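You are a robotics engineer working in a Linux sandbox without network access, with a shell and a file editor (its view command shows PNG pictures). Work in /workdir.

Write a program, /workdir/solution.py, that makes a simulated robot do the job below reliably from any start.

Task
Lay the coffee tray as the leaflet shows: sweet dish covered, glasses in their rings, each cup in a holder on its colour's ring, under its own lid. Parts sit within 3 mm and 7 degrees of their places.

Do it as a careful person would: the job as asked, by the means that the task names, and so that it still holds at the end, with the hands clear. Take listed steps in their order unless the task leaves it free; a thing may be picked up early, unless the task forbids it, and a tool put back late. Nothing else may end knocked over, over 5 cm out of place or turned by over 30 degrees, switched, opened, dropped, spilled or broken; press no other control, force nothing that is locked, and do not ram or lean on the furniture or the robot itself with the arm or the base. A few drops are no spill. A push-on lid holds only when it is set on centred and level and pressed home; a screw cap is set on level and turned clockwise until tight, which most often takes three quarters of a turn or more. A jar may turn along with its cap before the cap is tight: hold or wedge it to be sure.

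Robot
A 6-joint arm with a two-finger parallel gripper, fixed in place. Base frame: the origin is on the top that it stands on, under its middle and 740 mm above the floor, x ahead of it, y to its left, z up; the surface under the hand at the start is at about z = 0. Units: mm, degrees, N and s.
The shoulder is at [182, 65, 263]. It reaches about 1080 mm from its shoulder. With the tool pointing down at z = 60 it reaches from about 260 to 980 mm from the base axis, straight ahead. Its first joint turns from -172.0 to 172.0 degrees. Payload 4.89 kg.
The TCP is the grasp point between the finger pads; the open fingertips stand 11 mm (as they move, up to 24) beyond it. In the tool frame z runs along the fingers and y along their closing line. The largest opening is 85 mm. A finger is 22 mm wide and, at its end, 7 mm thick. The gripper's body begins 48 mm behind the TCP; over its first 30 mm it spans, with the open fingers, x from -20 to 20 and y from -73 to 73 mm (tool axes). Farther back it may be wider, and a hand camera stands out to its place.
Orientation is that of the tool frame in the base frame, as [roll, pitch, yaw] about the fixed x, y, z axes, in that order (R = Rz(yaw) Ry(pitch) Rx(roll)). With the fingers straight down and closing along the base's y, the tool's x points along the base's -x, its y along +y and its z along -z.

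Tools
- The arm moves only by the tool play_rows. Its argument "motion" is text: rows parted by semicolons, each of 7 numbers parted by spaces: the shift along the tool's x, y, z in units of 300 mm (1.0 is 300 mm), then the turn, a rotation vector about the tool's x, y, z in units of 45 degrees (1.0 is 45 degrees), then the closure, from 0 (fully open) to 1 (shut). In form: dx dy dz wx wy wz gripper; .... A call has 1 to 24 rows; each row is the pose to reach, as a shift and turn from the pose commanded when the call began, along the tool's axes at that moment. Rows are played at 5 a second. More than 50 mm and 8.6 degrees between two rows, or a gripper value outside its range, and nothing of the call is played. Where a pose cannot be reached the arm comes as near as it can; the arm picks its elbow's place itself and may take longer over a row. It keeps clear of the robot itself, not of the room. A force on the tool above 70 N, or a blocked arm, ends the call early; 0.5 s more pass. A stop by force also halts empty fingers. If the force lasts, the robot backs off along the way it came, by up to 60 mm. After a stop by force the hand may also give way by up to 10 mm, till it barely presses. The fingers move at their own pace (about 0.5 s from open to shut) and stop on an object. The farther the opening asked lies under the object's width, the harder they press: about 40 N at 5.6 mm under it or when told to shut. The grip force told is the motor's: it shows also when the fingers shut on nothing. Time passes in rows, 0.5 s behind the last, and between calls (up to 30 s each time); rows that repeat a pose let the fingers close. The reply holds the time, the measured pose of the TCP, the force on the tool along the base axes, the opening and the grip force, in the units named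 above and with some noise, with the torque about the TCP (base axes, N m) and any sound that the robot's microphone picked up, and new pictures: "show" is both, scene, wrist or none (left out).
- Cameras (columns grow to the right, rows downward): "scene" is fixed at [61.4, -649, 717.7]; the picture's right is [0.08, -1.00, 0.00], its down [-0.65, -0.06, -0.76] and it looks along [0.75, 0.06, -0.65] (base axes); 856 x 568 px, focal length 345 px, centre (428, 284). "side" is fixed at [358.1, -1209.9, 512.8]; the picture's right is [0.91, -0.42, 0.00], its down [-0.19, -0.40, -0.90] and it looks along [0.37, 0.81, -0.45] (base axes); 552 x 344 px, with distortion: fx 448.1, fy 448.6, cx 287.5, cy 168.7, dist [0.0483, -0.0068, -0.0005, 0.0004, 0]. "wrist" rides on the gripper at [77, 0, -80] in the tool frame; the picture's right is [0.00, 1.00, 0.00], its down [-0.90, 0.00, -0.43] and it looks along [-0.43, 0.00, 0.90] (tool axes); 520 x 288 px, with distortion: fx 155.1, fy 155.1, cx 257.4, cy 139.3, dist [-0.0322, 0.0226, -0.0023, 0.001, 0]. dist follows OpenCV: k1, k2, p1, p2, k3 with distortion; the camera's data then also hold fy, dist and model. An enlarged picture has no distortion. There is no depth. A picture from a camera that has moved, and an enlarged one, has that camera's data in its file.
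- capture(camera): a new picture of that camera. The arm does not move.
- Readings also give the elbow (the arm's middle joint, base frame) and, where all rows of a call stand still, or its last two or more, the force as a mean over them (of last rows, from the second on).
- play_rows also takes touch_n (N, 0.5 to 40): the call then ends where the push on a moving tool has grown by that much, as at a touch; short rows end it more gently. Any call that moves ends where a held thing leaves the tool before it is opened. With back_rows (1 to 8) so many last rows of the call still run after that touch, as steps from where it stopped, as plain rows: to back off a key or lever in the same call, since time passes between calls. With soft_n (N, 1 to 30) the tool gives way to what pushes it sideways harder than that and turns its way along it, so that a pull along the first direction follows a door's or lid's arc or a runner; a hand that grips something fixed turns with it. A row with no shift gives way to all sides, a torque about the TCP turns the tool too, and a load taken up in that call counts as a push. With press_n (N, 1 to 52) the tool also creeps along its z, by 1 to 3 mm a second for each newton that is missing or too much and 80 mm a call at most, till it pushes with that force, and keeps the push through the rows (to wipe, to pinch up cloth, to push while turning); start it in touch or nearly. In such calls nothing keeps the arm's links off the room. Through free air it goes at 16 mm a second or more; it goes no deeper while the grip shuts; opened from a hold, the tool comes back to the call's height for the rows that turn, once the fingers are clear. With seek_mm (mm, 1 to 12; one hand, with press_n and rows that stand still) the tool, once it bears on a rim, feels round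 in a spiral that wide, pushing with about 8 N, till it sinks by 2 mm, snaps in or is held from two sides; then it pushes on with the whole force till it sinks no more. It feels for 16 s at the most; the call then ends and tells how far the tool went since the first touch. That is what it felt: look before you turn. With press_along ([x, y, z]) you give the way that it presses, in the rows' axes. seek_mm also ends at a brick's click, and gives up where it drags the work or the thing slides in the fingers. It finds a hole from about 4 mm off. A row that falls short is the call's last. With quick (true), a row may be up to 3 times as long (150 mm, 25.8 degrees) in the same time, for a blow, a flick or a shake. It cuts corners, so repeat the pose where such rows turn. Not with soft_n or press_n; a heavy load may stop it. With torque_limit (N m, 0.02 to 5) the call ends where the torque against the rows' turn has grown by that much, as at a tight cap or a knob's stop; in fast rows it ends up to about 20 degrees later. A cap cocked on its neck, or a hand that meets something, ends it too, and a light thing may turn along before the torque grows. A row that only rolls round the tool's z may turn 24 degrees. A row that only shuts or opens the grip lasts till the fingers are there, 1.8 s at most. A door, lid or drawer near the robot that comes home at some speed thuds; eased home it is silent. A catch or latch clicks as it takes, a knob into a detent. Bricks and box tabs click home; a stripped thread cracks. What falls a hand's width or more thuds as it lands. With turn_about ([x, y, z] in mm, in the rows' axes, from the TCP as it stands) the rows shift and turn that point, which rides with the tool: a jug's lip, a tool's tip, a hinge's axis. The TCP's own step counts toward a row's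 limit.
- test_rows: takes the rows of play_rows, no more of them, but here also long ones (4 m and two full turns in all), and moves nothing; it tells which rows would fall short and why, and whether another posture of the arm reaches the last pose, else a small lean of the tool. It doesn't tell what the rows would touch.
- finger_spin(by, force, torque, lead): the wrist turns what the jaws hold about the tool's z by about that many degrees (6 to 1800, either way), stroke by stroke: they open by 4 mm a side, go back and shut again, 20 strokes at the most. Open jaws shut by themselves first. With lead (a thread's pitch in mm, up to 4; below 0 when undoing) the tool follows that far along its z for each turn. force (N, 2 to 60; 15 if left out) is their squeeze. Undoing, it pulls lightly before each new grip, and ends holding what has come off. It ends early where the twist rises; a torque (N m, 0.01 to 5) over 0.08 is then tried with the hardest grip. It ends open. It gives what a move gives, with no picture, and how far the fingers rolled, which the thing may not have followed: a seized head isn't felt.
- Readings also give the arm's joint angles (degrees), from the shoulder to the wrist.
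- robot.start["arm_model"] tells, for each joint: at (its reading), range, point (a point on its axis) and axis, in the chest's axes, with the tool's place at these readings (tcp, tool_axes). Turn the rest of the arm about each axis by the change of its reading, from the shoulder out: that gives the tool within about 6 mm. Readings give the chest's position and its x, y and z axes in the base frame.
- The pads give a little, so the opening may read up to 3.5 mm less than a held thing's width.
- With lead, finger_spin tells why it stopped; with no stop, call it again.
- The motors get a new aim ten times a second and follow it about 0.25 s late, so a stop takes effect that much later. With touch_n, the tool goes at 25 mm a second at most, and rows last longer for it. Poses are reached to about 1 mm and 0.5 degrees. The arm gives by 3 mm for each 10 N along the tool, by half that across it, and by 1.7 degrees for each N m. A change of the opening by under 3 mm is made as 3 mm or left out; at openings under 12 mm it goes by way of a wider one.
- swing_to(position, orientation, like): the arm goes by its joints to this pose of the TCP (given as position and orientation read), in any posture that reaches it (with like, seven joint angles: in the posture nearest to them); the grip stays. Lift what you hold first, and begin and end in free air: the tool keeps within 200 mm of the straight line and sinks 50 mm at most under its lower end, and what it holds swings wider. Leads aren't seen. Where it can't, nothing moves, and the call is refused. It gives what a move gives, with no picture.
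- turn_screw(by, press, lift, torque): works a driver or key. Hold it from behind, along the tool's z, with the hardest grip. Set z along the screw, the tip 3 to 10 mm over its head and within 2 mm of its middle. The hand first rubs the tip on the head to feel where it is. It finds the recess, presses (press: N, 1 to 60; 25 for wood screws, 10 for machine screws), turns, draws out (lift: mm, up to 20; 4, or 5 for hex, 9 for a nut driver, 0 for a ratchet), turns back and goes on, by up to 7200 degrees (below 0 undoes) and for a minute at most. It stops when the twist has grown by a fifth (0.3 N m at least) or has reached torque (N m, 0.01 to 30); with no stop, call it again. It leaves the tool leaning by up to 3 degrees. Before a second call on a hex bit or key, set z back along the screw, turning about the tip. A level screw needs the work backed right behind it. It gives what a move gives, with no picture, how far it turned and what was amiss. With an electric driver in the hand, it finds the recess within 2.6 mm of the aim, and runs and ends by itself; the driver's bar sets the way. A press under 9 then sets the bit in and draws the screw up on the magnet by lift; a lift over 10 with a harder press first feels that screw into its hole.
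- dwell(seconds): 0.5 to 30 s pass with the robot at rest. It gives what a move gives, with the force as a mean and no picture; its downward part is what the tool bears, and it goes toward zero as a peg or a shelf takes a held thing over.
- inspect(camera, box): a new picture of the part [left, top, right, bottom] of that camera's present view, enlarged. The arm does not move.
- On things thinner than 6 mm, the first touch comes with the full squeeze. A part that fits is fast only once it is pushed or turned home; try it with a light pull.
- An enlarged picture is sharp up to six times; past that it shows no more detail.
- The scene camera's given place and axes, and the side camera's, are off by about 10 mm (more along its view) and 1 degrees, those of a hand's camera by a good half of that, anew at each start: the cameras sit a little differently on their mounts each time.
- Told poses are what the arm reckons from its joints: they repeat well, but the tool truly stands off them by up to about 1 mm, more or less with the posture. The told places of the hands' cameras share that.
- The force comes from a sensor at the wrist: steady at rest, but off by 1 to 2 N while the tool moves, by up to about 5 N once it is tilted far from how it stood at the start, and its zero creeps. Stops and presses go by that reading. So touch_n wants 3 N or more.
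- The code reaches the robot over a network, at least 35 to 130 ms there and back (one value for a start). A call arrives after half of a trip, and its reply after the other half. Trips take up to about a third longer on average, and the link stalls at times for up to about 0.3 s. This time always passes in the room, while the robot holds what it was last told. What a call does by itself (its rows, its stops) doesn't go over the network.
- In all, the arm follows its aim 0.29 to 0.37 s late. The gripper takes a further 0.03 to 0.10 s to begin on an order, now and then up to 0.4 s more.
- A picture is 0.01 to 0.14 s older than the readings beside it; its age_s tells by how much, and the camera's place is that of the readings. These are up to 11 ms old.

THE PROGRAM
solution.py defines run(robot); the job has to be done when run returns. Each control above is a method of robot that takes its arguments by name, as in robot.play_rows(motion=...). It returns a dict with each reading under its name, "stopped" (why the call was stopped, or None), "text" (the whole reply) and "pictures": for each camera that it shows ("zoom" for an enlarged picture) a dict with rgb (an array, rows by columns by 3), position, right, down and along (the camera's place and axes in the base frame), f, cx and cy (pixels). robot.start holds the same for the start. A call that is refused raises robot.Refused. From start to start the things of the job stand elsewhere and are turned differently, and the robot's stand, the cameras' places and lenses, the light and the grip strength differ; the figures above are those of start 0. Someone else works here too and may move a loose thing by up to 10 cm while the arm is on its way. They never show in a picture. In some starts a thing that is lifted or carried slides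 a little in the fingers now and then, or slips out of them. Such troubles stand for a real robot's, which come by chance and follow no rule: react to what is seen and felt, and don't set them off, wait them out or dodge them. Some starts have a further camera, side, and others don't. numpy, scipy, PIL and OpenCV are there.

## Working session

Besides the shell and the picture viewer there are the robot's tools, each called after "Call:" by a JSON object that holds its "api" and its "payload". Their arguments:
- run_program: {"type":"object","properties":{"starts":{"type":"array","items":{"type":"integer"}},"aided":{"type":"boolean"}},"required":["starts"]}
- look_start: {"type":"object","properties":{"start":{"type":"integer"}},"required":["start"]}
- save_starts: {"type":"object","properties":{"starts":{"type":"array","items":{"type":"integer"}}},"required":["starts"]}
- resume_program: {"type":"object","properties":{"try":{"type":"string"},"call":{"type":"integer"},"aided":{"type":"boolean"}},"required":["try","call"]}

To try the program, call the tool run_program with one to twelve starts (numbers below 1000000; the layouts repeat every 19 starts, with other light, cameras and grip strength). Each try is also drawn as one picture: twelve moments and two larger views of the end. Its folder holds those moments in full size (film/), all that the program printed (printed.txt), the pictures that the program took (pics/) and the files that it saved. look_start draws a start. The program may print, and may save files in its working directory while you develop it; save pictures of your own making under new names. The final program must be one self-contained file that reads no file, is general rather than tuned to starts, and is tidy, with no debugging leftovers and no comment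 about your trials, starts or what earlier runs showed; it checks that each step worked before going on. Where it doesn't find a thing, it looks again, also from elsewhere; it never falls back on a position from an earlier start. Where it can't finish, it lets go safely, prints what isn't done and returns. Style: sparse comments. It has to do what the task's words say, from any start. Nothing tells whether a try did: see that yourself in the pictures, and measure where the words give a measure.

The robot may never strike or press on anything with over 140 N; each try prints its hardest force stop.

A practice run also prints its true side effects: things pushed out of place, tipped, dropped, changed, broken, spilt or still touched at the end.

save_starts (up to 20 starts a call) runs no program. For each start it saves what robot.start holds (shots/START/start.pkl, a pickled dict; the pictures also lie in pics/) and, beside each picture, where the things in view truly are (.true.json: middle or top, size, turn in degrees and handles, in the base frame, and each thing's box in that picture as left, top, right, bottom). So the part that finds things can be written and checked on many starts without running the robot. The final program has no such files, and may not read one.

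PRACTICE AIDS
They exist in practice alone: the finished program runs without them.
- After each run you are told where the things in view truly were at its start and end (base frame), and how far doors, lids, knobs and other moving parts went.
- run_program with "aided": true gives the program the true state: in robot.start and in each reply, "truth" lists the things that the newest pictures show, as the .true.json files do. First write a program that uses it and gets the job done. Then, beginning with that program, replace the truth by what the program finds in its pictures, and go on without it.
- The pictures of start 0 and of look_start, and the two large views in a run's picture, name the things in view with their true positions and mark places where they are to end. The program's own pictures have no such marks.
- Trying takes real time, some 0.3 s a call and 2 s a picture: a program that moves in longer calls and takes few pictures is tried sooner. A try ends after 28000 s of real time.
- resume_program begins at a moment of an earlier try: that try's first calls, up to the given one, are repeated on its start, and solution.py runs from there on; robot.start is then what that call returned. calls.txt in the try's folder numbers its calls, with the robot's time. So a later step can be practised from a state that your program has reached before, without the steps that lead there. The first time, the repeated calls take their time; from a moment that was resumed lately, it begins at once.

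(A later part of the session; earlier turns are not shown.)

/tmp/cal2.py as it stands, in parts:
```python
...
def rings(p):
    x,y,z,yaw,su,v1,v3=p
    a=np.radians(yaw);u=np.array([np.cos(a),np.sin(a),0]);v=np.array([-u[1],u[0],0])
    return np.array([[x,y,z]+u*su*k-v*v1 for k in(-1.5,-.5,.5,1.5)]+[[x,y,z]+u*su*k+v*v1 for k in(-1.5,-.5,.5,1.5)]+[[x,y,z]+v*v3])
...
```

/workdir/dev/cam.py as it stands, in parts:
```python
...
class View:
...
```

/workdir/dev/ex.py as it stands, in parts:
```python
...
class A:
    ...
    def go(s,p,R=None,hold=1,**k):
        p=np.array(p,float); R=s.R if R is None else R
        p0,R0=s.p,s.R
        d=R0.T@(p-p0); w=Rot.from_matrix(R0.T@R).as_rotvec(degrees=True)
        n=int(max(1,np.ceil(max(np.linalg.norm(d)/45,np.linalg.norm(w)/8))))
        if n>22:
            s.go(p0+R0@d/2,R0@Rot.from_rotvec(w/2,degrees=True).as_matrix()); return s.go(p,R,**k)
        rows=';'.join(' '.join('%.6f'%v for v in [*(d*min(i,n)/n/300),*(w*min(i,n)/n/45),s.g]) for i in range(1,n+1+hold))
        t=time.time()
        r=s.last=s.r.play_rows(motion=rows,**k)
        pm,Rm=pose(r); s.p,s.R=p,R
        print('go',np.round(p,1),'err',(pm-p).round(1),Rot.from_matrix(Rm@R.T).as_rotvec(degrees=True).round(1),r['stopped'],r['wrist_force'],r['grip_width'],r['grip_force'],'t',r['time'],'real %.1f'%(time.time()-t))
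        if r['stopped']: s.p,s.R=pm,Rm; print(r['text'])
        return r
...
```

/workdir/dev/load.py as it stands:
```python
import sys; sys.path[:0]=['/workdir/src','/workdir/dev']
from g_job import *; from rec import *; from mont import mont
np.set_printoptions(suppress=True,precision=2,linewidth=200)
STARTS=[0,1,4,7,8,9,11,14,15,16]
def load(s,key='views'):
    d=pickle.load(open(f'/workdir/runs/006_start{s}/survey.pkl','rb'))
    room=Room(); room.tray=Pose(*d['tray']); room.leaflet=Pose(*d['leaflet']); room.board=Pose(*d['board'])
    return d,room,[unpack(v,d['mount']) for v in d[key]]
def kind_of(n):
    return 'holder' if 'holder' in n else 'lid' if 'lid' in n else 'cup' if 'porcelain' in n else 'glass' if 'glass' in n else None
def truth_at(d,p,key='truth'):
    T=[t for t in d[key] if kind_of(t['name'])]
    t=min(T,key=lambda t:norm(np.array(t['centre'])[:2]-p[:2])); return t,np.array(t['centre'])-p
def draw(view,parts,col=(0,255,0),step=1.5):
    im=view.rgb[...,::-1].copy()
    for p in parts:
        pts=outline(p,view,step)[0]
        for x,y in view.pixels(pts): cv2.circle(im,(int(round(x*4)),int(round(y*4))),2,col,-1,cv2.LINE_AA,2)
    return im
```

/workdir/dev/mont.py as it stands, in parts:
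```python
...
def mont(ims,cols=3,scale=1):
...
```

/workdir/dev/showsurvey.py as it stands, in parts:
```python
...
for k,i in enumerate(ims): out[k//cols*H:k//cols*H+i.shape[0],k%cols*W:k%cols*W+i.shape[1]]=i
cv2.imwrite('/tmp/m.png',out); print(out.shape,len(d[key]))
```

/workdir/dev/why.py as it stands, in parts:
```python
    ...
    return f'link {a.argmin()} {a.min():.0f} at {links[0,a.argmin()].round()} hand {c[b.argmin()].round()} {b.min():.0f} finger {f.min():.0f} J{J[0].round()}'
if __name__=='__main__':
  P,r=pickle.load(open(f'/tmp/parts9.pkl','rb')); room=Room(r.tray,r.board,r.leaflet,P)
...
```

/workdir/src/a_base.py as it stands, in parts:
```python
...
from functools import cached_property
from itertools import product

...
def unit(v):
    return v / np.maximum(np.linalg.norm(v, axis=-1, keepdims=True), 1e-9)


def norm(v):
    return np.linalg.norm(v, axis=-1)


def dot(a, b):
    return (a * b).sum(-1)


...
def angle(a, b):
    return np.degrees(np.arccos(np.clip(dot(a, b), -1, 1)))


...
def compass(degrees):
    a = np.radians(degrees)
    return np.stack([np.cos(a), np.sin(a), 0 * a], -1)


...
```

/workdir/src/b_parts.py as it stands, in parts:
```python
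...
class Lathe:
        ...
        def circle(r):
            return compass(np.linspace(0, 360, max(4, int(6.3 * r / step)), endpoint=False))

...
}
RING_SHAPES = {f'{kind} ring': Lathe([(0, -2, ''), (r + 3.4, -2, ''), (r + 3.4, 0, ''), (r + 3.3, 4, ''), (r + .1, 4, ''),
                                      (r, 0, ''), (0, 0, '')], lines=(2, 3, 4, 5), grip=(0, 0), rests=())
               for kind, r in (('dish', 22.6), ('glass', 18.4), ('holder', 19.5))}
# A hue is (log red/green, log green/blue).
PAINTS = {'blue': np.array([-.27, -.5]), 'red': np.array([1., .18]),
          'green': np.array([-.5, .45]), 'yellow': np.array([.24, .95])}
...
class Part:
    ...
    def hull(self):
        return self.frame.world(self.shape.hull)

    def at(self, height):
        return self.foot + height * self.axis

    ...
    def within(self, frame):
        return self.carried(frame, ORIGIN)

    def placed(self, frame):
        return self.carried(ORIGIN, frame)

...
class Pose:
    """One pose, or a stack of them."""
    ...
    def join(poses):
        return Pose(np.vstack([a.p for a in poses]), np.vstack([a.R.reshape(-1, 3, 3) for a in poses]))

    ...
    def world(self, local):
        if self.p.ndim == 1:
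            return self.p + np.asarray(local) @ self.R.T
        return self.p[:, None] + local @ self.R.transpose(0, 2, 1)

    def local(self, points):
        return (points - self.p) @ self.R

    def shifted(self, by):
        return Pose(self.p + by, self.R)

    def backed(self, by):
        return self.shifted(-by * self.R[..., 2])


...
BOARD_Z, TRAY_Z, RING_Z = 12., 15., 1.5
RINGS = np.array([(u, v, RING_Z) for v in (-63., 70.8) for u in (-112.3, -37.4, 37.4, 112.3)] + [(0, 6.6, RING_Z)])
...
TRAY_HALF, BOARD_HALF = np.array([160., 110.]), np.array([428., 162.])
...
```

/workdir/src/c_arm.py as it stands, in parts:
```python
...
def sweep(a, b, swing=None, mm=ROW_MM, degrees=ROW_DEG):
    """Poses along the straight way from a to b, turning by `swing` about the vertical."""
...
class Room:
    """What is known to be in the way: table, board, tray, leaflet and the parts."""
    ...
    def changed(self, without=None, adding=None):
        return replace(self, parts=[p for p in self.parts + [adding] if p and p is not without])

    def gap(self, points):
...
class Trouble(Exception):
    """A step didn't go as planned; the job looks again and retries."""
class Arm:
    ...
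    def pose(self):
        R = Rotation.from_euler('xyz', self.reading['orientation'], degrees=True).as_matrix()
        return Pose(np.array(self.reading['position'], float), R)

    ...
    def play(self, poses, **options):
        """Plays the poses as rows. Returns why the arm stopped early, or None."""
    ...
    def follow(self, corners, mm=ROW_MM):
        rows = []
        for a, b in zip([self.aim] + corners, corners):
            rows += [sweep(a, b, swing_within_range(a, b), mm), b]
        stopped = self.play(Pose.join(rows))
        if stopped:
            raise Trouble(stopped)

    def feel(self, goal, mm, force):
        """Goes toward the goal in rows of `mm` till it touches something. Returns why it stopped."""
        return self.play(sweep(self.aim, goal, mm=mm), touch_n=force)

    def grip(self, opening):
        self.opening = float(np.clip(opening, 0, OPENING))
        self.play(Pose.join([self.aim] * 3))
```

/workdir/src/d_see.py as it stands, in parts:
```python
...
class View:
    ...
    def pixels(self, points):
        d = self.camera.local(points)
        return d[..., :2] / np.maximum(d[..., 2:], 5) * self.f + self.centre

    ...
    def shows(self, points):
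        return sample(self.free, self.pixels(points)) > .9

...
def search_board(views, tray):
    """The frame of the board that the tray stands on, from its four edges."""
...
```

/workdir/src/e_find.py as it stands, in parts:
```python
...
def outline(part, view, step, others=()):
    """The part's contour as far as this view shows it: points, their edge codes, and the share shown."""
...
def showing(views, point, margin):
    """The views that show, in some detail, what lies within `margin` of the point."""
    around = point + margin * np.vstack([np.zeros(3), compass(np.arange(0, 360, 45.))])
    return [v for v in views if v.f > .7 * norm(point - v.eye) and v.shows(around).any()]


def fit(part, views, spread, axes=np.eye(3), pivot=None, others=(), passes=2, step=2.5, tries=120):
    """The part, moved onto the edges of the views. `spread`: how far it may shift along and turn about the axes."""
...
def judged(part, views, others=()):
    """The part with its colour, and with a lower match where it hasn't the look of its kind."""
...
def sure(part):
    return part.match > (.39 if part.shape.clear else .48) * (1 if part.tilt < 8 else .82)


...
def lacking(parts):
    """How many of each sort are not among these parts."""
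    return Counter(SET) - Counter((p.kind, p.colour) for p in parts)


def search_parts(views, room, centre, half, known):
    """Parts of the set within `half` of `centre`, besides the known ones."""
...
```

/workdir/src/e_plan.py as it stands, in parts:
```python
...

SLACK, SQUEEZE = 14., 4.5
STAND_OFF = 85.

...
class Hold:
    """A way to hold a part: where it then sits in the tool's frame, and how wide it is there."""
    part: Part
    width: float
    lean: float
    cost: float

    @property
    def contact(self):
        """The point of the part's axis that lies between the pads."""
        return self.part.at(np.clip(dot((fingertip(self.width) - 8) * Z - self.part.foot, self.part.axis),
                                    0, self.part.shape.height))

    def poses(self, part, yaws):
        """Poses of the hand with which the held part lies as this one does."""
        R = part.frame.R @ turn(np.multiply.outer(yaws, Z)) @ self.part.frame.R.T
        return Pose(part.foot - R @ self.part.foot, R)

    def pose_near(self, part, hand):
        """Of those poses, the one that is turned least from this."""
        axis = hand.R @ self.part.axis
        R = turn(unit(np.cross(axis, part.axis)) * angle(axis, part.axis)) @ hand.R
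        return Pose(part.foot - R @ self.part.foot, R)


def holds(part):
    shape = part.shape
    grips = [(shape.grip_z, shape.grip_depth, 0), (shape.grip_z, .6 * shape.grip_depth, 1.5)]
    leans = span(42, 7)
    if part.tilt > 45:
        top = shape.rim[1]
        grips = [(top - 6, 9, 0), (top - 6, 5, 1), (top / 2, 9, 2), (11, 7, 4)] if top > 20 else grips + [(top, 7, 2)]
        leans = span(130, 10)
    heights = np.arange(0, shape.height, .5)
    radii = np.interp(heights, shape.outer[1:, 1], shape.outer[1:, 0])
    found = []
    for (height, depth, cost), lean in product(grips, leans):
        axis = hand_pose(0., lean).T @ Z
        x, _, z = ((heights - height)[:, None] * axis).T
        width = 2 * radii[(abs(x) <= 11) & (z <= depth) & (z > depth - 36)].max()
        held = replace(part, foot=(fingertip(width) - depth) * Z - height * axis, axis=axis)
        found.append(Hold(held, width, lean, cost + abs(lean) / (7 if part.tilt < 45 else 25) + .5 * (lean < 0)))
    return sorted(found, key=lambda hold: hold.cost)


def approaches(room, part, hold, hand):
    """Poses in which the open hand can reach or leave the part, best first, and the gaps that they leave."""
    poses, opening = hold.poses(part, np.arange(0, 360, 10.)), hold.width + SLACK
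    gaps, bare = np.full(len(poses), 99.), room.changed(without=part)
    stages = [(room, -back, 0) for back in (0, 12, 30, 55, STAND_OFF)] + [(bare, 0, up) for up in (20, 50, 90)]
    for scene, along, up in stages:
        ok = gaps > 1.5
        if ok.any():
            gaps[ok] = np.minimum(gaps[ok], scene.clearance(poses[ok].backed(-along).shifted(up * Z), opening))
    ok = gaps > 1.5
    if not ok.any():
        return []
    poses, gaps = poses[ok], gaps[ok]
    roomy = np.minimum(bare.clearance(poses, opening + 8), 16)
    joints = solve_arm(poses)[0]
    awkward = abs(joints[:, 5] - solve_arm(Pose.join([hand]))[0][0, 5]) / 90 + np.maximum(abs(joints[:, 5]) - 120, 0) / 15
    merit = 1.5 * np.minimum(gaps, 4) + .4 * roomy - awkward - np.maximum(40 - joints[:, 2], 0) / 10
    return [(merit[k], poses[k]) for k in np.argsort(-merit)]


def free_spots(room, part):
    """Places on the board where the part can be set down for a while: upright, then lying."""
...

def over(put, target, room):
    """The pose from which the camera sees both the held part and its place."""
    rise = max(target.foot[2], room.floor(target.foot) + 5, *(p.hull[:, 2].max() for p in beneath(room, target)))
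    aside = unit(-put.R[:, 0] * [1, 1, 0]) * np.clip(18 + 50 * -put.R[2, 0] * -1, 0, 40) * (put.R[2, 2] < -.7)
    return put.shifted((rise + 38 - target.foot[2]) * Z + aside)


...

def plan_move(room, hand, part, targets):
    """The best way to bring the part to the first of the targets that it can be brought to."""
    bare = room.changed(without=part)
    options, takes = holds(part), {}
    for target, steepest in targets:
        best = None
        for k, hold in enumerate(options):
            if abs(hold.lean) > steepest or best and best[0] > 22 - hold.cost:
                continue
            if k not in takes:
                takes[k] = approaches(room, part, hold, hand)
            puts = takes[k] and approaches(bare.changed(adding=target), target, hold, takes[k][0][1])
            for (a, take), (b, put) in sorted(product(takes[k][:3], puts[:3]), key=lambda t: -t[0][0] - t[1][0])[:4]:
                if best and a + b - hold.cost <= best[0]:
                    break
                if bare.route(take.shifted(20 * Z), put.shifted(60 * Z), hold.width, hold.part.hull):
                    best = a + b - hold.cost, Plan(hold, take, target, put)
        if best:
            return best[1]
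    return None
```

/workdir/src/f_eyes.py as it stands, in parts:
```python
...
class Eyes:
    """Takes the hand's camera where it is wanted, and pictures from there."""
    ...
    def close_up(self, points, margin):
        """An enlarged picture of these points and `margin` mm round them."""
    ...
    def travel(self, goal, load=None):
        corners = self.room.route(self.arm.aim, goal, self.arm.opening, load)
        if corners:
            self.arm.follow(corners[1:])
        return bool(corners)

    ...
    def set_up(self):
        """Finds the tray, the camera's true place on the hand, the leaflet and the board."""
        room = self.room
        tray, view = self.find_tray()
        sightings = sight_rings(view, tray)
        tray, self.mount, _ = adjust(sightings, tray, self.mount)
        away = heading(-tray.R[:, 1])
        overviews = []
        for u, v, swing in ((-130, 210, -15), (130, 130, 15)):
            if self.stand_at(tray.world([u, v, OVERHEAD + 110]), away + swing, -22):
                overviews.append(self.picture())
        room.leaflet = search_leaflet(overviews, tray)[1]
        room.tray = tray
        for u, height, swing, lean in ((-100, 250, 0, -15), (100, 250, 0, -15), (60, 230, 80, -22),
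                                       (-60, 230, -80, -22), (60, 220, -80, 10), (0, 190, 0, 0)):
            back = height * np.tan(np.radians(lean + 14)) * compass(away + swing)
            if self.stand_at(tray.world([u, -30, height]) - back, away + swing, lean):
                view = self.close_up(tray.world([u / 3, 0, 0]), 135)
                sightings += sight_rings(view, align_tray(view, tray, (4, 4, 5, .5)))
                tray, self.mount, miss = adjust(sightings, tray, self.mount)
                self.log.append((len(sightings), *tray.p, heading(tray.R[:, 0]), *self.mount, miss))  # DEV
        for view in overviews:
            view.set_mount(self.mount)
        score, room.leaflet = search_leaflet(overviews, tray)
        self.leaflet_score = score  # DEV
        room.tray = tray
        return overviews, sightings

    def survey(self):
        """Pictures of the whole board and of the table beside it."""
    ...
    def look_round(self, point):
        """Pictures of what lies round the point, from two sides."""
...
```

```bash
cd /workdir; python - <<'E'
s=open('/workdir/src/e_plan.py').read()
s=s.replace("SLACK, SQUEEZE = 14., 4.5\nSTAND_OFF = 85.","SQUEEZE, STAND_OFF = 4.5, 85.")
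s=s.replace("    width: float\n    lean: float","    width: float\n    opening: float\n    lean: float")
s=s.replace("(top / 2, 9, 2), (11, 7, 4)]","(top / 2, 9, 2), (4, 6, 4)]")
s=s.replace("        found.append(Hold(held, width, lean, cost + abs(lean) / (7 if part.tilt < 45 else 25) + .5 * (lean < 0)))\n",
"        cost += abs(lean) / (7 if part.tilt < 45 else 25) + .5 * (lean < 0)\n        found += [Hold(held, width, width + slack, lean, cost + extra) for slack, extra in ((14, 0), (7, 5))]\n")
s=s.replace("np.arange(0, 360, 10.)), hold.width + SLACK","np.arange(0, 360, 10.)), hold.opening")
old=s[s.index("def over("):s.index("def plan_move")]
s=s.replace(old,"")
open('/workdir/src/e_plan.py','w').write(s)
E
python dev/tplan.py 1
cat > src/g_job.py <<'E'
from f_eyes import *  # DEV


# ---------------------------------------------------------------- the job

ON_TOP = {'cover': 29.1, 'cup': 11.3, 'lid': 42.9}
STEEPEST = 30


@dataclass(eq=False)
class Place:
    """Where a part belongs: in a ring, or on the part of the place below."""
    kind: str
    colour: str
    ring: int
    below: 'Place' = None


class Job:
    def __init__(self, robot):
        self.arm, self.room = Arm(robot), Room()
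        self.eyes = Eyes(robot, self.arm, self.room)
        self.places, self.rings = [], []
        self.held = None

    def note(self, *words, **data):  # DEV
        pass  # DEV

    def begin(self):
        room = self.room
        views = self.eyes.set_up()
        self.rings = [Part(f'{kind} ring', room.tray.world(centre * [1, 1, 0]), Z)
                      for kind, centre in zip(['holder'] * 4 + ['glass'] * 4 + ['dish'], RINGS)]
        hues = np.array([np.median(np.vstack([v.hues(ring.foot + RING_Z * Z + 21.2 * compass(np.arange(0, 360, 6.)))
                                              for v in views if v.shows(ring.hull).all()]), 0) for ring in self.rings[:4]])
        colours = min(permutations(PAINTS), key=lambda order: norm(hues - [PAINTS[c] for c in order]).sum())
        dish = Place('dish', '', 8)
        holders = [Place('holder', '', k) for k in range(4)]
        cups = [Place('cup', colour, below.ring, below) for colour, below in zip(colours, holders)]
        self.places = [dish, Place('cover', '', 8, dish)] + [Place('glass', '', k) for k in range(4, 8)] \
            + holders + cups + [Place('lid', below.colour, below.ring, below) for below in cups]
        views = self.eyes.survey()
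        room.board = search_board(views, room.tray)
        self.take_stock(views)

    # ------------------------------------------------------------ what is where

    def seat(self, place):
        """What the part of this place rests in; None while that is missing."""
        return self.occupant(place.below) if place.below else self.rings[place.ring]

    def goal(self, place):
        seat = self.seat(place)
        return seat and Part(place.kind, seat.at(ON_TOP.get(place.kind, 0)), seat.axis, place.colour)

    def occupant(self, place):
        goal = self.goal(place)
        return next((p for p in self.room.parts if goal and p.name == goal.name and seated(p, goal)), None)

    def others(self, part):
        return self.room.changed(without=part).parts

    def replace_part(self, old, new):
        self.room.parts = self.room.changed(old, new).parts
        return new

    def take_stock(self, views, centre=None):
        """Brings the list of parts up to date with these views."""
        room = self.room
        for part in list(room.parts):
            shown = [outline(part, v, 5, self.others(part))[2] for v in showing(views, part.middle, 10)]
            if sum(shown) > .6:
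                seen = self.refit(part, views)
                self.replace_part(part, seen if sure(judged(seen, views, self.others(part))) else None)
        for place in self.places:
            goal = self.goal(place)
            if goal and place.below and not self.occupant(place) and lacking(room.parts)[goal.kind, goal.colour]:
                seen = judged(fit(goal, views, (1.5, 1.5, 2, 4, 4, 0), others=room.parts), views, room.parts)
                if sure(seen) and seen.name == goal.name:
                    room.parts.append(seen)
        centre, half = (room.board.world([0, 60, 0]), BOARD_HALF + [100, 90]) if centre is None else (centre, (190, 190))
        room.parts += search_parts(views, room, centre, half, room.parts)
        self.note('stock', len(room.parts), dict(lacking(room.parts)), views=views)  # DEV

    def refit(self, part, views, reach=2.):
        """The part as these views show it, taken to stand as before if that fits about as well."""
        others = self.others(part)
        if part.tilt < 3:
            level = fit(part, views, (reach, reach, 0, 0, 0, 0), others=others)
            free = fit(level, views, (1, 1, 1.5, 3, 3, 0), others=others)
            return free if free.match > level.match + .04 and not seated(free, level) else level
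        return fit(part, views, (reach, reach, 1, 2, 2, 4), others=others)

    def look_at(self, part):
        """The part as a close picture shows it now."""
        view = self.eyes.close_up(part.hull, 9)
        seen = self.refit(part, [view])
        self.note('look', part.name, seen.foot - part.foot, seen.tilt, seen.match, views=[view], parts=[part, seen])  # DEV
        if not sure(judged(seen, [view], self.others(part))):
            self.replace_part(part, None)
            raise Trouble(f'the {part.name} is not where it was', part.middle)
        return self.replace_part(part, seen)

    def look_at_held(self):
        hand, hold = self.arm.pose, self.held
        part = hold.part.placed(hand)
        view = self.eyes.close_up(part.hull, 8)
        options = dict(axes=hand.R, pivot=hand.world(hold.contact), others=self.room.parts)
        near = fit(part, [view], (1.2, .7, 0, 0, 0, 0), **options)
        free = fit(near, [view], (3, .7, 3, 1.5, 7, 1.5), passes=3, **options)
        seen = free if free.match > near.match + .03 else near
        self.note('held', (near.within(hand).foot - hold.part.foot), near.match, 'free', free.within(hand).foot - hold.part.foot,  # DEV
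                  angle(free.axis, part.axis), free.match, views=[view], parts=[part, near, free])  # DEV
        if sure(seen):
            self.held = replace(hold, part=seen.within(hand))
        return self.held.part.placed(hand)

    # ------------------------------------------------------------ taking and setting down

    def go(self, pose):
        if not self.eyes.travel(pose, self.held.part.hull if self.held else None):
            raise Trouble('no clear way')
        self.check_grip()

    def check_grip(self):
        if self.held and self.arm.width < self.arm.opening + 1:
            point, name, self.held = self.arm.pose.p, self.held.part.name, None
            raise Trouble(f'the {name} slipped out', point)

    def take(self, part, plan):
        arm, hold, take = self.arm, plan.hold, plan.take
        arm.opening = hold.opening
        self.go(take.backed(STAND_OFF))
        for back in (25 + max(0, -hold.part.hull[:, 2].min()), 0):
            seen = self.look_at(part)
            if norm(seen.middle - part.middle) > 3.5 or angle(seen.axis, part.axis) > 8:
                raise Trouble(f'the {part.name} has moved')
            part, take = seen, hold.pose_near(seen, take)
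            arm.follow([take.backed(arm.aim.local(take.p)[2])])
            stopped = arm.feel([(take.backed(back), 5.)], 6) if not back else arm.follow([take.backed(back)], 30)
            if stopped:
                raise Trouble(f'something is in the way to the {part.name}', part.middle)
        hand = arm.pose
        arm.grip(hold.width - SQUEEZE)
        self.note('grip', hold.width, arm.width, arm.reading['grip_force'], arm.reading['wrist_force'])  # DEV
        if not hold.width - SQUEEZE + 1 < arm.width < hold.width + 3:
            raise Trouble(f'the {part.name} is not between the fingers', part.middle)
        held = part.within(hand)
        centred = held.foot - Y * held.at(dot(hold.contact - held.foot, held.axis))[1]
        self.held = replace(hold, part=replace(held, foot=centred))
        self.replace_part(part, None)
        arm.follow([arm.aim.shifted(20 * Z)], 10)
        self.check_grip()

    def find_seat(self, place):
        seat, held = self.seat(place), self.held.part.placed(self.arm.pose)
        view = self.eyes.close_up(seat.hull, 7)
        others = self.others(seat) + [held]
        seen = fit(seat, [view], (1.2, 1.2, 0, 0, 0, 0), others=others)
        self.note('seat', seat.name, seen.foot - seat.foot, seen.match, views=[view], parts=[seat, seen])  # DEV
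        if not sure(seen):
            raise Trouble(f'the {seat.name} is not where it was', seat.foot)
        if place.below:
            self.replace_part(seat, seen)
        else:
            self.rings[place.ring] = seen

    def set_down(self, target, put, place=None):
        arm, room = self.arm, self.room
        top = max([target.foot[2] + 5] + [p.hull[:, 2].max() for p in room.parts if p.gap(target.hull).min() < 3])
        clear = top + 8 - target.foot[2]
        aside = -unit(put.R[:, 0] * [1, 1, 0]) * np.clip(12 + 60 * put.R[2, 0], 0, 40) if place else 0
        self.go(put.shifted((clear + 32) * Z + aside))
        for _ in range(3):
            self.look_at_held()
            if place:
                self.find_seat(place)
                target = self.goal(place)
            put = self.held.pose_near(target, put)
            arm.follow([put.shifted(clear * Z)], 20)
            touched = arm.feel([(put.shifted(5 * Z), 5.), (put.shifted(-5 * Z), 1.)], 4)
            self.check_grip()
            self.note('touch', touched, arm.pose.p - put.p, arm.reading['wrist_force'])  # DEV
            part = self.look_at_held()
            if touched and (seated(part, target) or not place and abs(part.foot[2] - target.foot[2]) < 5):
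                return self.release(replace(part, foot=np.r_[part.foot[:2], target.foot[2]], axis=target.axis))
            arm.follow([arm.aim.shifted((clear + 32) * Z), put.shifted((clear + 32) * Z + aside)], 15)
        raise Trouble(f'the {target.name} does not sit', target.foot)

    def release(self, part):
        arm = self.arm
        arm.grip(self.held.opening)
        self.held = None
        self.room.parts.append(part)
        arm.follow([arm.aim.backed(25)], 12)
        arm.follow([arm.aim.backed(45)])
        return self.look_at(part)

    # ------------------------------------------------------------ the order of the work

    def move(self, parts, place):
        """Brings one of the parts to the place, or else to where it is easier to take."""
        goal = place and self.goal(place)
        for direct, part in product([True, False] if place else [False], parts):
            targets = [(goal, STEEPEST)] if direct else ((spot, 180) for spot in free_spots(self.room, part))
            plan = plan_move(self.room, self.arm.aim, part, targets)
            if plan:
                self.note('\nMOVE', part.name, part.foot, part.tilt, 'lean', plan.hold.lean, 'cost', plan.hold.cost, direct)  # DEV
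                self.take(part, plan)
                self.set_down(plan.target, plan.put, place if direct else None)
                return
        raise Trouble(f'no way to take the {parts[0].name}')

    def step(self, place):
        goal = self.goal(place)
        laid = [self.occupant(p) for p in self.places]
        parts = sorted((p for p in self.room.parts if p.name == goal.name and p not in laid),
                       key=lambda p: norm(p.foot - goal.foot) + 20 * p.tilt)
        if not parts:
            raise Trouble(f'no {goal.name} is to be seen')
        self.move(parts, place)

    def recover(self, point):
        arm = self.arm
        self.check_grip()
        if self.held:
            raise SystemExit
        arm.grip(max(arm.opening, arm.width + 10))
        arm.follow([arm.aim.backed(40)], 15)
        if point is not None:
            self.take_stock(self.eyes.look_round(point), point)
        if lacking(self.room.parts):
            self.take_stock(self.eyes.survey())

    def lay(self):
        self.begin()
        troubles = 0
        while troubles < 12:
            place = next((p for p in self.places if not self.occupant(p)), None)
            if place is None:
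                return
            try:
                self.step(place)
            except Trouble as trouble:
                troubles += 1
                print(trouble.args[0])
                self.recover(trouble.args[1] if len(trouble.args) > 1 else None)


def seated(part, goal):
    return norm((part.middle - goal.middle)[:2]) < 2.6 and abs(part.foot[2] - goal.foot[2]) < 2.2 \
        and angle(part.axis, goal.axis) < 5
E
python - <<'E'
s=open('/workdir/src/a_base.py').read()
s=s.replace("import product","import permutations, product")
open('/workdir/src/a_base.py','w').write(s)
s=open('/workdir/src/c_arm.py').read()
old=s[s.index("    def feel"):s.index("    def grip(")]
s=s.replace(old,'''    def feel(self, legs, force):
        """Goes along the legs, each (goal, mm a row), till it touches something. Returns why it stopped."""
        starts = [self.aim] + [goal for goal, _ in legs]
        return self.play(Pose.join([sweep(a, b, mm=mm) for a, (b, mm) in zip(starts, legs)]), touch_n=force)

''')
open('/workdir/src/c_arm.py','w').write(s)
s=open('/workdir/src/f_eyes.py').read()
s=s.replace("        return overviews, sightings\n","        return list({id(view): view for view, _, _ in sightings}.values())\n")
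open('/workdir/src/f_eyes.py','w').write(s)
E
cat > dev/rec.py <<'E'
import pickle,time,numpy as np,cv2
class Rec:
    def __init__(s,robot):
        s.robot=robot; s.start=robot.start; s.Refused=robot.Refused; s.n=0; s.truth=robot.start.get('truth'); s.t=0; s.last=robot.start
    def __getattr__(s,name):
        f=getattr(s.robot,name)
        def call(**k):
            r=f(**k); s.n+=1; s.truth=r.get('truth',s.truth); s.t=r.get('time',s.t)
            if 'position' in r: s.last=r
            if name=='play_rows' and (r.get('stopped') and 'touch' not in r['stopped'] or 'sound' in r['text'] or 'hear' in r['text']): s.log('!!',s.n,r['text'][:600])
            return r
        return call
    def log(s,*a): print(*a,file=open('log.txt','a'))
def pack(v):
    return dict(png=cv2.imencode('.png',v.rgb)[1],position=v.told.p,right=v.told.R[:,0],down=v.told.R[:,1],along=v.told.R[:,2],f=v.f,cx=v.centre[0]+.5,cy=v.centre[1]+.5,hand=(v.hand.p,v.hand.R) if v.hand else None,opening=v.opening)
def unpack(d,mount):
    from d_see import View,Pose
    return View(dict(d,rgb=cv2.imdecode(d['png'],1)),mount,Pose(*d['hand']) if d['hand'] else None,d['opening'])
def fmt(w):
    if isinstance(w,(float,np.floating)): return '%.2f'%w
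    if isinstance(w,(np.ndarray,list)): return '['+' '.join('%.1f'%x for x in np.ravel(w))+']'
    return str(w)
def instrument(job,robot):
    def note(*words,views=(),parts=()):
        robot.log(*[fmt(w) for w in words],f'#{robot.n} t{robot.t:.0f}')
        if views or words[0].endswith('MOVE'):
            with open('notes.pkl','ab') as f:
                pickle.dump(dict(words=words,n=robot.n,views=[pack(v) for v in views],parts=parts,room=job.room,mount=job.eyes.mount,held=job.held,rings=job.rings,truth=robot.truth,places=job.places),f)
    job.note=note
def notes(folder):
    out=[]
    with open(folder+'/notes.pkl','rb') as f:
        while True:
            try: out.append(pickle.load(f))
            except EOFError: return out
E
cat > solution.py <<'E'
import sys; sys.path[:0]=['/workdir/src','/workdir/dev']
from g_job import *
from rec import *
def run(robot):
    t=time.time()
    robot=Rec(robot); job=Job(robot); instrument(job,robot)
    try: job.lay()
    except SystemExit: print('exit')
    print('real',round(time.time()-t))
E
```

```text
1 6s glass(t88) lean -90 c8.1 ->spot t88; glass(t88) lean -80 c4.7 ->spot t0; holder(t77) lean -70 c4.3 ->spot t0
```

Call:
{"api": "run_program", "payload": {"starts": [0], "aided": true}}

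```text
start 0: the program ran to its end; ended at 103 s after 82 calls; force stops 0; side effects: cs dish is still touched; picture: runs/007_start0/film.png
truly, at the start (base frame, mm): coffee tray middle [689.0, -350.0, 19.0], turned 45.0 degrees; cup holder middle [467.0, -436.0, 35.0], turned 45.0 degrees; blue porcelain cup middle [844.0, -408.0, 36.0], turned 137.0 degrees; blue cup lid middle [363.0, -571.0, 34.0], turned -123.0 degrees; small water glass middle [552.0, -733.0, 45.0], turned 156.0 degrees; cup holder middle [939.0, -216.0, 35.0], turned -86.0 degrees; red porcelain cup middle [491.0, -544.0, 36.0], turned -166.0 degrees; red cup lid middle [1046.0, -166.0, 34.0], turned -26.0 degrees; small water glass middle [370.0, -476.0, 45.0], turned -161.0 degrees; cup holder middle [684.0, -586.0, 35.0], turned -103.0 degrees; green porcelain cup middle [943.0, -61.0, 36.0], turned 81.0 degrees; green cup lid middle [601.0, -668.0, 34.0], turned -139.0 degrees; small water glass middle [775.0, -127.0, 45.0], turned 45.0 degrees; cup holder middle [839.0, -191.0, 35.0], turned 45.0 degrees; yellow porcelain cup middle [457.0, -694.0, 36.0], turned 4.0 degrees; yellow cup lid middle [803.0, -45.0, 34.0], turned -78.0 degrees
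truly, at the end (base frame, mm): coffee tray middle [689.0, -350.0, 19.0], turned 45.0 degrees; cup holder middle [467.0, -436.0, 35.0], turned 45.0 degrees; blue porcelain cup middle [844.0, -408.0, 36.0], turned 137.0 degrees; blue cup lid middle [363.0, -571.0, 34.0], turned -123.0 degrees; small water glass middle [552.0, -733.0, 45.0], turned 156.0 degrees; cup holder middle [939.0, -216.0, 35.0], turned -86.0 degrees; red porcelain cup middle [491.0, -544.0, 36.0], turned -166.0 degrees; red cup lid middle [1046.0, -166.0, 34.0], turned -26.0 degrees; small water glass middle [370.0, -476.0, 45.0], turned -161.0 degrees; cup holder middle [684.0, -586.0, 35.0], turned -103.0 degrees; green porcelain cup middle [943.0, -61.0, 36.0], turned 81.0 degrees; green cup lid middle [601.0, -668.0, 34.0], turned -139.0 degrees; small water glass middle [775.0, -127.0, 45.0], turned 45.0 degrees; cup holder middle [839.0, -191.0, 35.0], turned 45.0 degrees; yellow porcelain cup middle [457.0, -694.0, 36.0], turned 4.0 degrees; yellow cup lid middle [803.0, -45.0, 34.0], turned -78.0 degrees
the dish ring is not where it was
exit
real 81
```

```bash
cd /workdir; cat runs/007_start0/log.txt; cat > dev/shown.py <<'E'
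import sys; sys.path[:0]=['/workdir/dev']
from load import *
def overlay(n,k=-1,scale=1.):
    v=unpack(n['views'][0],n['mount']); im=cv2.resize(v.rgb[...,::-1],None,fx=scale,fy=scale,interpolation=cv2.INTER_CUBIC)
    if n['parts'] and k is not None:
        p=n['parts'][k]; others=[o for o in n['room'].parts if norm(o.middle-n['parts'][0].middle)>1]
        for x,y in (v.pixels(outline(p,v,3,others)[0])+.5)*scale-.5: cv2.circle(im,(int(x*8),int(y*8)),6,(255,0,255),-1,cv2.LINE_AA,3)
    cv2.putText(im,f"{n['n']} {n['words'][0]}",(3,14),0,.5,(0,255,0),1); return im
if __name__=='__main__':
    N={n['n']:n for n in notes(sys.argv[1]) if n['views']}
    cv2.imwrite('/tmp/m.png',mont([overlay(N[int(a)],-1,float(sys.argv[3])) for a in sys.argv[4:]],int(sys.argv[2])))
E
```

```text
stock 18 {} #70 t73

MOVE dish [594.7 -562.5 12.0] 0.00 lean 0.00 cost 0.00 True #70 t73
look dish [0.3 -0.1 0.0] 0.00 0.66 #72 t90
look dish [0.3 -0.0 0.0] 0.00 0.63 #75 t93
grip 58.80 55.90 19.50 [0.2 -0.2 0.4] #78 t98
held [-0.2 0.1 -0.0] 0.51 free [0.6 0.2 -0.7] 0.49 0.55 #81 t102
seat dish ring [0.7 0.6 0.0] 0.42 #82 t102
```

```bash
cd /workdir; python dev/shown.py runs/007_start0 2 1.5 72 75 81 82
```

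```text
(no output)
```

View /tmp/m.png

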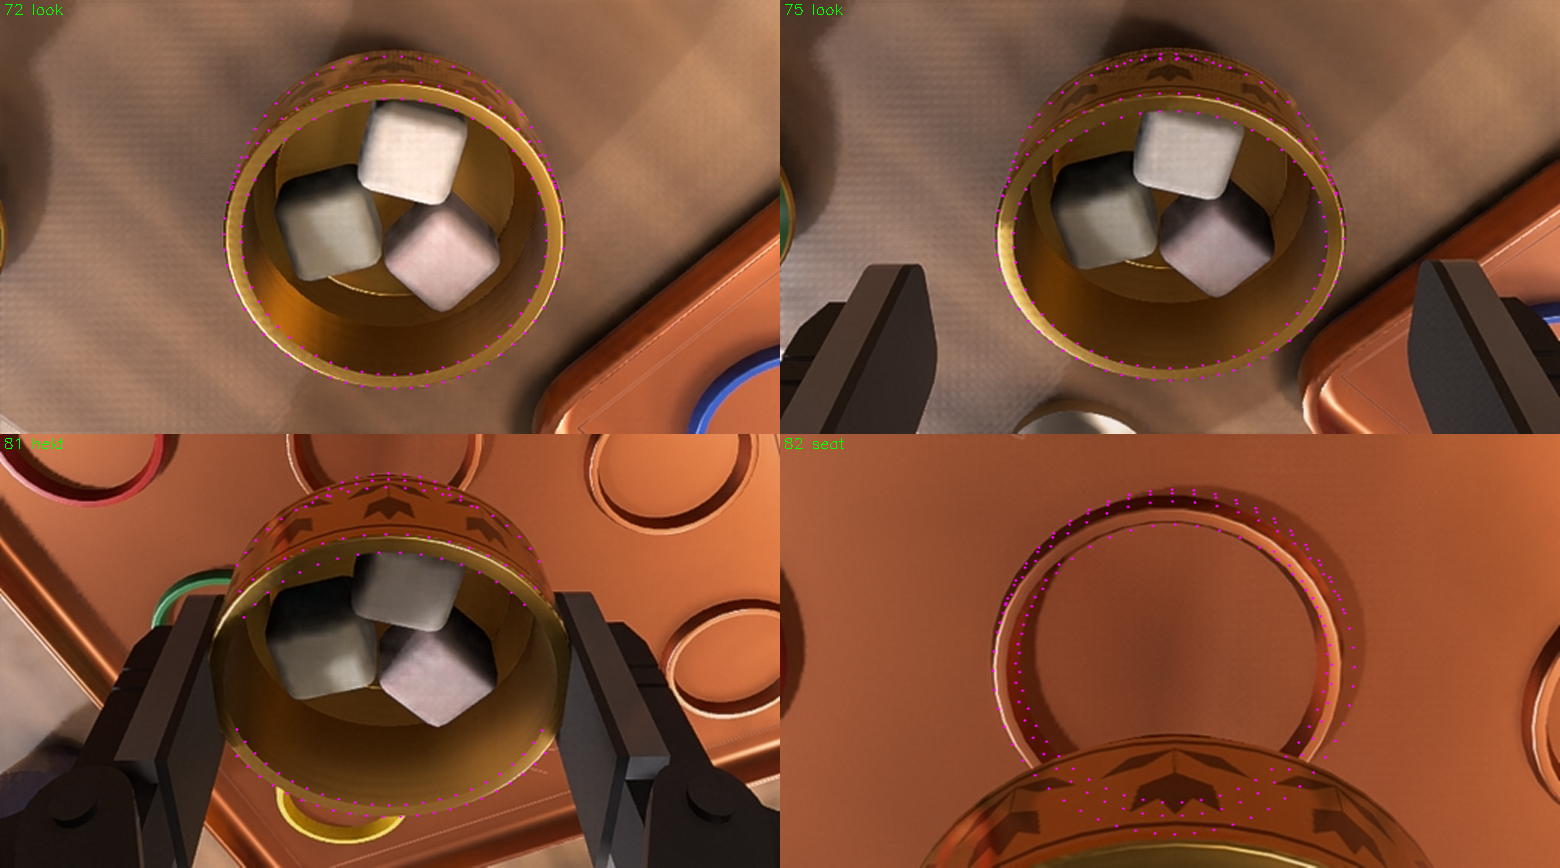

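```bash
cd /workdir; python - <<'E'
s=open('/workdir/src/g_job.py').read()
s=s.replace("        if not sure(seen):\n            raise Trouble(f'the {seat.name} is not","        if not place.below: return  # DEV\n        if not sure(seen):\n            raise Trouble(f'the {seat.name} is not")
s=s.replace("np.clip(12 + 60 * put.R[2, 0], 0, 40)","np.clip(24 - 60 * put.R[2, 0] * -1, 0, 50)")
s=s.replace("24 - 60 * put.R[2, 0] * -1","24 + 60 * put.R[2, 0]")
s=s.replace("if self.held and self.arm.width < self.arm.opening + 1:","if self.held and self.arm.width < self.arm.opening + 1.5:")
s=s.replace("hold.width - SQUEEZE + 1 < arm.width","hold.width - SQUEEZE + 1.5 < arm.width")
open('/workdir/src/g_job.py','w').write(s)
s=open('/workdir/src/e_plan.py').read()
s=s.replace("SQUEEZE, STAND_OFF = 4.5, 85.","SQUEEZE, STAND_OFF = 8., 85.")
open('/workdir/src/e_plan.py','w').write(s)
s=open('/workdir/src/b_parts.py').read()
s=s.replace("(r + 3.4, -2, ''), (r + 3.4, 0, ''), (r + 3.3, 4, '')","(r + 2.1, -2, ''), (r + 2.1, 0, ''), (r + 2, 4, '')").replace("(('dish', 22.6), ('glass', 18.4), ('holder', 19.5))","(('dish', 22.8), ('glass', 18.8), ('holder', 20.1))")
open('/workdir/src/b_parts.py','w').write(s)
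E
```

```text
(no output)
```

Call:
{"api": "run_program", "payload": {"starts": [0], "aided": true}}

```text
start 0: the program ran to its end; ended at 123 s after 98 calls; force stops 0; side effects: cs dish is still touched; picture: runs/008_start0/film.png
truly, at the start (base frame, mm): coffee tray middle [689.0, -350.0, 19.0], turned 45.0 degrees; cup holder middle [467.0, -436.0, 35.0], turned 45.0 degrees; blue porcelain cup middle [844.0, -408.0, 36.0], turned 137.0 degrees; blue cup lid middle [363.0, -571.0, 34.0], turned -123.0 degrees; small water glass middle [552.0, -733.0, 45.0], turned 156.0 degrees; cup holder middle [939.0, -216.0, 35.0], turned -86.0 degrees; red porcelain cup middle [491.0, -544.0, 36.0], turned -166.0 degrees; red cup lid middle [1046.0, -166.0, 34.0], turned -26.0 degrees; small water glass middle [370.0, -476.0, 45.0], turned -161.0 degrees; cup holder middle [684.0, -586.0, 35.0], turned -103.0 degrees; green porcelain cup middle [943.0, -61.0, 36.0], turned 81.0 degrees; green cup lid middle [601.0, -668.0, 34.0], turned -139.0 degrees; small water glass middle [775.0, -127.0, 45.0], turned 45.0 degrees; cup holder middle [839.0, -191.0, 35.0], turned 45.0 degrees; yellow porcelain cup middle [457.0, -694.0, 36.0], turned 4.0 degrees; yellow cup lid middle [803.0, -45.0, 34.0], turned -78.0 degrees
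truly, at the end (base frame, mm): coffee tray middle [689.0, -350.0, 19.0], turned 45.0 degrees; cup holder middle [467.0, -436.0, 35.0], turned 45.0 degrees; blue porcelain cup middle [844.0, -408.0, 36.0], turned 137.0 degrees; blue cup lid middle [363.0, -571.0, 34.0], turned -123.0 degrees; small water glass middle [552.0, -733.0, 45.0], turned 156.0 degrees; cup holder middle [939.0, -216.0, 35.0], turned -86.0 degrees; red porcelain cup middle [491.0, -544.0, 36.0], turned -166.0 degrees; red cup lid middle [1046.0, -166.0, 34.0], turned -26.0 degrees; small water glass middle [370.0, -476.0, 45.0], turned -161.0 degrees; cup holder middle [684.0, -586.0, 35.0], turned -103.0 degrees; green porcelain cup middle [943.0, -61.0, 36.0], turned 81.0 degrees; green cup lid middle [601.0, -668.0, 34.0], turned -139.0 degrees; small water glass middle [775.0, -127.0, 45.0], turned 45.0 degrees; cup holder middle [839.0, -191.0, 35.0], turned 45.0 degrees; yellow porcelain cup middle [457.0, -694.0, 36.0], turned 4.0 degrees; yellow cup lid middle [803.0, -45.0, 34.0], turned -78.0 degrees
the dish does not sit
exit
real 105
```

```bash
cd /workdir; cat runs/008_start0/log.txt; sed -n '83,86p' runs/008_start0/calls.txt | cut -c1-400;  python dev/shown.py runs/008_start0 2 1.5 81 82 85 88
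```

```text
stock 18 {} #70 t74

MOVE dish [595.1 -562.4 12.0] 0.00 lean 0.00 cost 0.00 True #70 t74
look dish [-0.0 -0.2 0.0] 0.00 0.66 #72 t92
look dish [0.3 0.2 0.0] 0.00 0.63 #75 t95
grip 58.80 55.90 31.30 [-0.1 0.1 1.7] #78 t100
held [-0.2 0.1 0.0] 0.54 free [1.5 0.3 -1.2] 0.99 0.58 #81 t104
seat dish ring [1.1 -0.2 0.0] 0.54 #82 t104
!! 84 time: 107.9
position: [687.4, -345.3, 56.1]
orientation: [-179.8, 0.5, -160.1]
wrist_force: [0.1, 0.0, 0.5]
ft_torque: [-0.01, 0.04, 0.0]
grip_width: 55.9
grip_force: 30.5
joint angles: [-39.7, 46.3, 0.0, 85.1, 131.9, 89.7, -59.6]
elbow: [301.0, -191.1, 557.0]
joints allow a turn about the tool's z of: [230.0, -110.0]
chest position: [0.1, -0.0, 262.9]
chest axes: [[1.0, 0.0, 0.0], [0.0, 1.0, 0.0], [0.0, 0.0, 1.0]]
stopped in row 8: the force on the tool changed by as much as was asked; the commanded pose now lies on the row's line, as far along as the tool got
touch stopped in row 8: the force on the tool changed by as much as was asked; the commanded pose now lies on the row's line, as far along as the tool got [0.1 0.1 2.8] [0.1 0.0 0.5] #84 t108
held [0.2 0.1 -0.0] 0.55 free [2.0 0.1 -1.1] 1.33 0.54 #85 t108
held [-0.5 -0.1 -0.0] 0.59 free [-0.7 -0.1 0.1] 0.23 0.58 #87 t110
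seat dish ring [0.8 -0.5 0.0] 0.52 #88 t110
!! 90 time: 114.2
position: [687.3, -345.9, 56.4]
orientation: [-179.7, 1.0, -159.6]
wrist_force: [0.2, 0.1, 0.6]
ft_torque: [-0.01, 0.07, -0.02]
grip_width: 55.9
grip_force: 31.3
joint angles: [-39.9, 46.2, 0.0, 85.4, 132.4, 89.3, -60.3]
elbow: [300.2, -191.2, 556.9]
joints allow a turn about the tool's z of: [230.0, -110.0]
chest position: [0.1, -0.0, 262.9]
chest axes: [[1.0, 0.0, 0.0], [0.0, 1.0, 0.0], [0.0, 0.0, 1.0]]
stopped in row 8: the force on the tool changed by as much as was asked; the commanded pose now lies on the row's line, as far along as the tool got
touch stopped in row 8: the force on the tool changed by as much as was asked; the commanded pose now lies on the row's line, as far along as the tool got [0.3 -0.4 3.2] [0.2 0.1 0.6] #90 t114
held [0.3 0.0 0.0] 0.56 free [1.6 0.0 -0.8] 1.05 0.53 #91 t114
held [0.1 -0.1 -0.0] 0.58 free [-0.3 -0.2 0.4] 0.20 0.58 #93 t117
seat dish ring [1.0 -0.3 0.0] 0.54 #94 t117
!! 96 time: 120.4
position: [687.2, -345.0, 56.1]
orientation: [-179.9, 0.6, -160.2]
wrist_force: [0.0, 0.1, 0.5]
ft_torque: [-0.02, 0.06, 0.0]
grip_width: 55.9
grip_force: 30.6
joint angles: [-39.8, 46.3, 0.0, 85.1, 131.8, 89.6, -59.5]
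elbow: [301.1, -190.9, 556.9]
joints allow a turn about the tool's z of: [230.0, -110.0]
chest position: [0.1, -0.0, 262.9]
chest axes: [[1.0, 0.0, 0.0], [0.0, 1.0, 0.0], [0.0, 0.0, 1.0]]
stopped in row 8: the force on the tool changed by as much as was asked; the commanded pose now lies on the row's line, as far along as the tool got
touch stopped in row 8: the force on the tool changed by as much as was asked; the commanded pose now lies on the row's line, as far along as the tool got [-0.2 0.3 2.8] [0.0 0.1 0.5] #96 t120
held [0.2 -0.3 -0.0] 0.53 free [2.0 -0.2 -1.1] 1.54 0.51 #97 t120
83 105.7 s play_rows
84 107.9 s play_rows
85 108.0 s inspect
86 110.2 s play_rows
```

View /tmp/m.png

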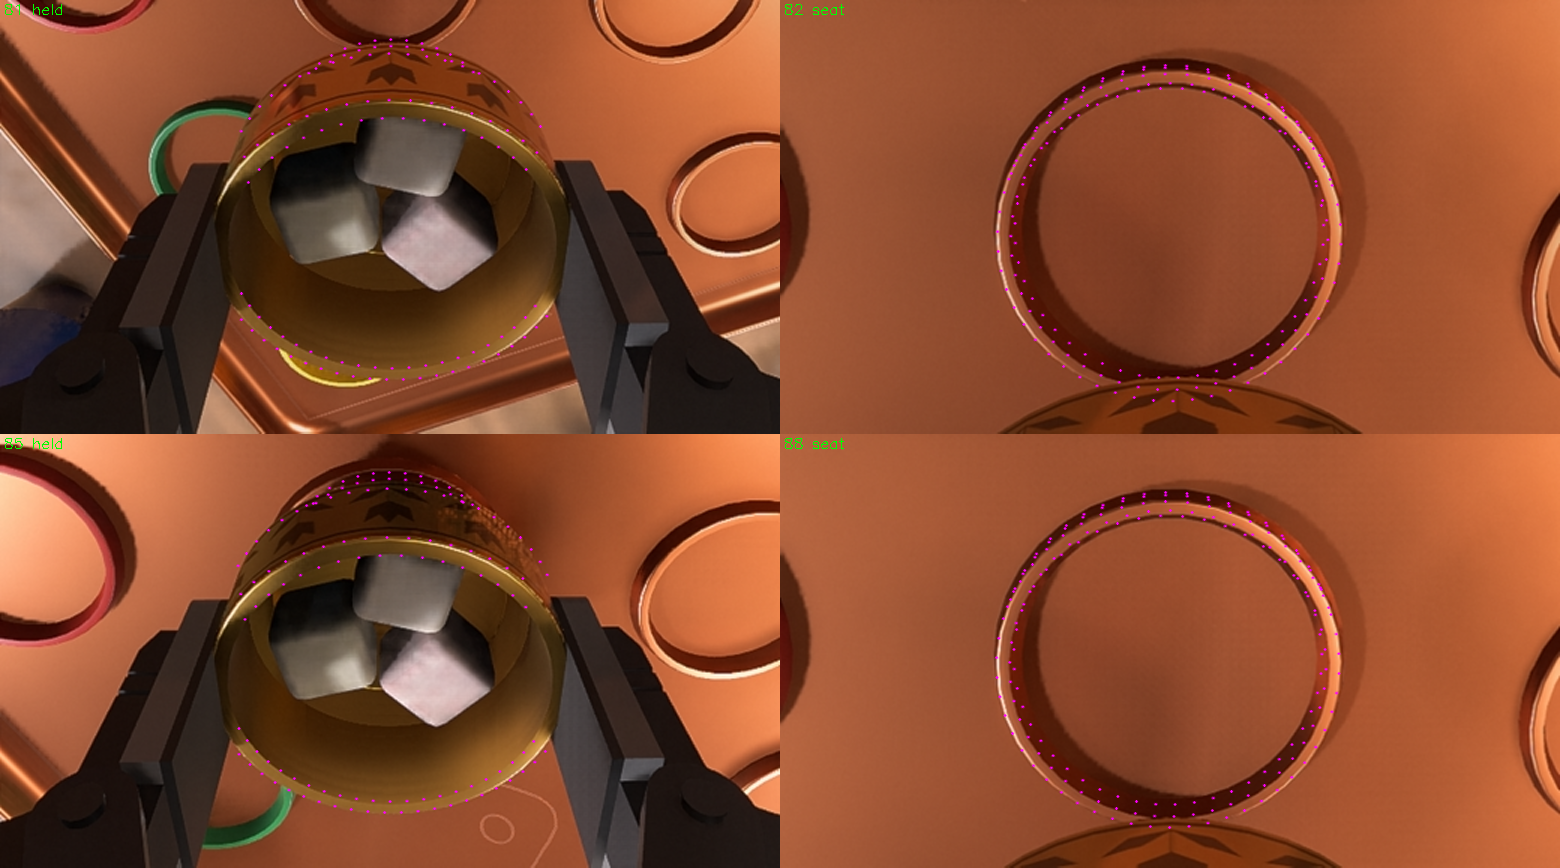

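```bash
cd /workdir; cat >> dev/rec.py <<'E'
def revive(job,n):
    job.room.__dict__.update(n['room'].__dict__); job.eyes.mount=n['mount']; job.held=n['held']; job.rings=n['rings']; job.places=n['places']
E
cp solution.py dev/wrapper.py; cat > solution.py <<'E'
import sys; sys.path[:0]=['/workdir/src','/workdir/dev']
from g_job import *
from rec import *
np.set_printoptions(suppress=True,precision=2,linewidth=200)
def run(robot):
    robot=Rec(robot); job=Job(robot); instrument(job,robot)
    revive(job,[n for n in notes('/workdir/runs/008_start0') if n['n']==82][0]); arm=job.arm; arm.opening=50.8
    tray=job.room.tray; goal=job.goal(job.places[0]); put=job.held.pose_near(goal,arm.aim)
    def touch(d,top=7):
        p=put.shifted(d)
        arm.follow([arm.aim.shifted((put.p[2]+top-arm.aim.p[2])*Z),p.shifted(top*Z)],5)
        f0=np.array(arm.reading['wrist_force']); t0=np.array(arm.reading['ft_torque'])
        s=arm.feel([(p.shifted(-5*Z),1.)],4)
        e=arm.pose.p-put.p; f=np.array(arm.reading['wrist_force'])-f0
        return e,f,np.array(arm.reading['ft_torque'])-t0
    arm.follow([put.shifted(12*Z)],10)
    print('floor',*touch(-75*tray.R[:,0],12)); print('floor',*touch(-75*tray.R[:,0],12))
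    arm.follow([arm.aim.shifted(12*Z),put.shifted(12*Z)],10)
    for d in [x*X for x in (-3,-1,0,.5,1,1.5,2,2.5,3,4)]+[1.3*X+y*Y for y in (-2,-1.5,-1,-.5,.5,1,1.5,2)]:
        print(d[:2],*touch(d))
E
```

```text
(no output)
```

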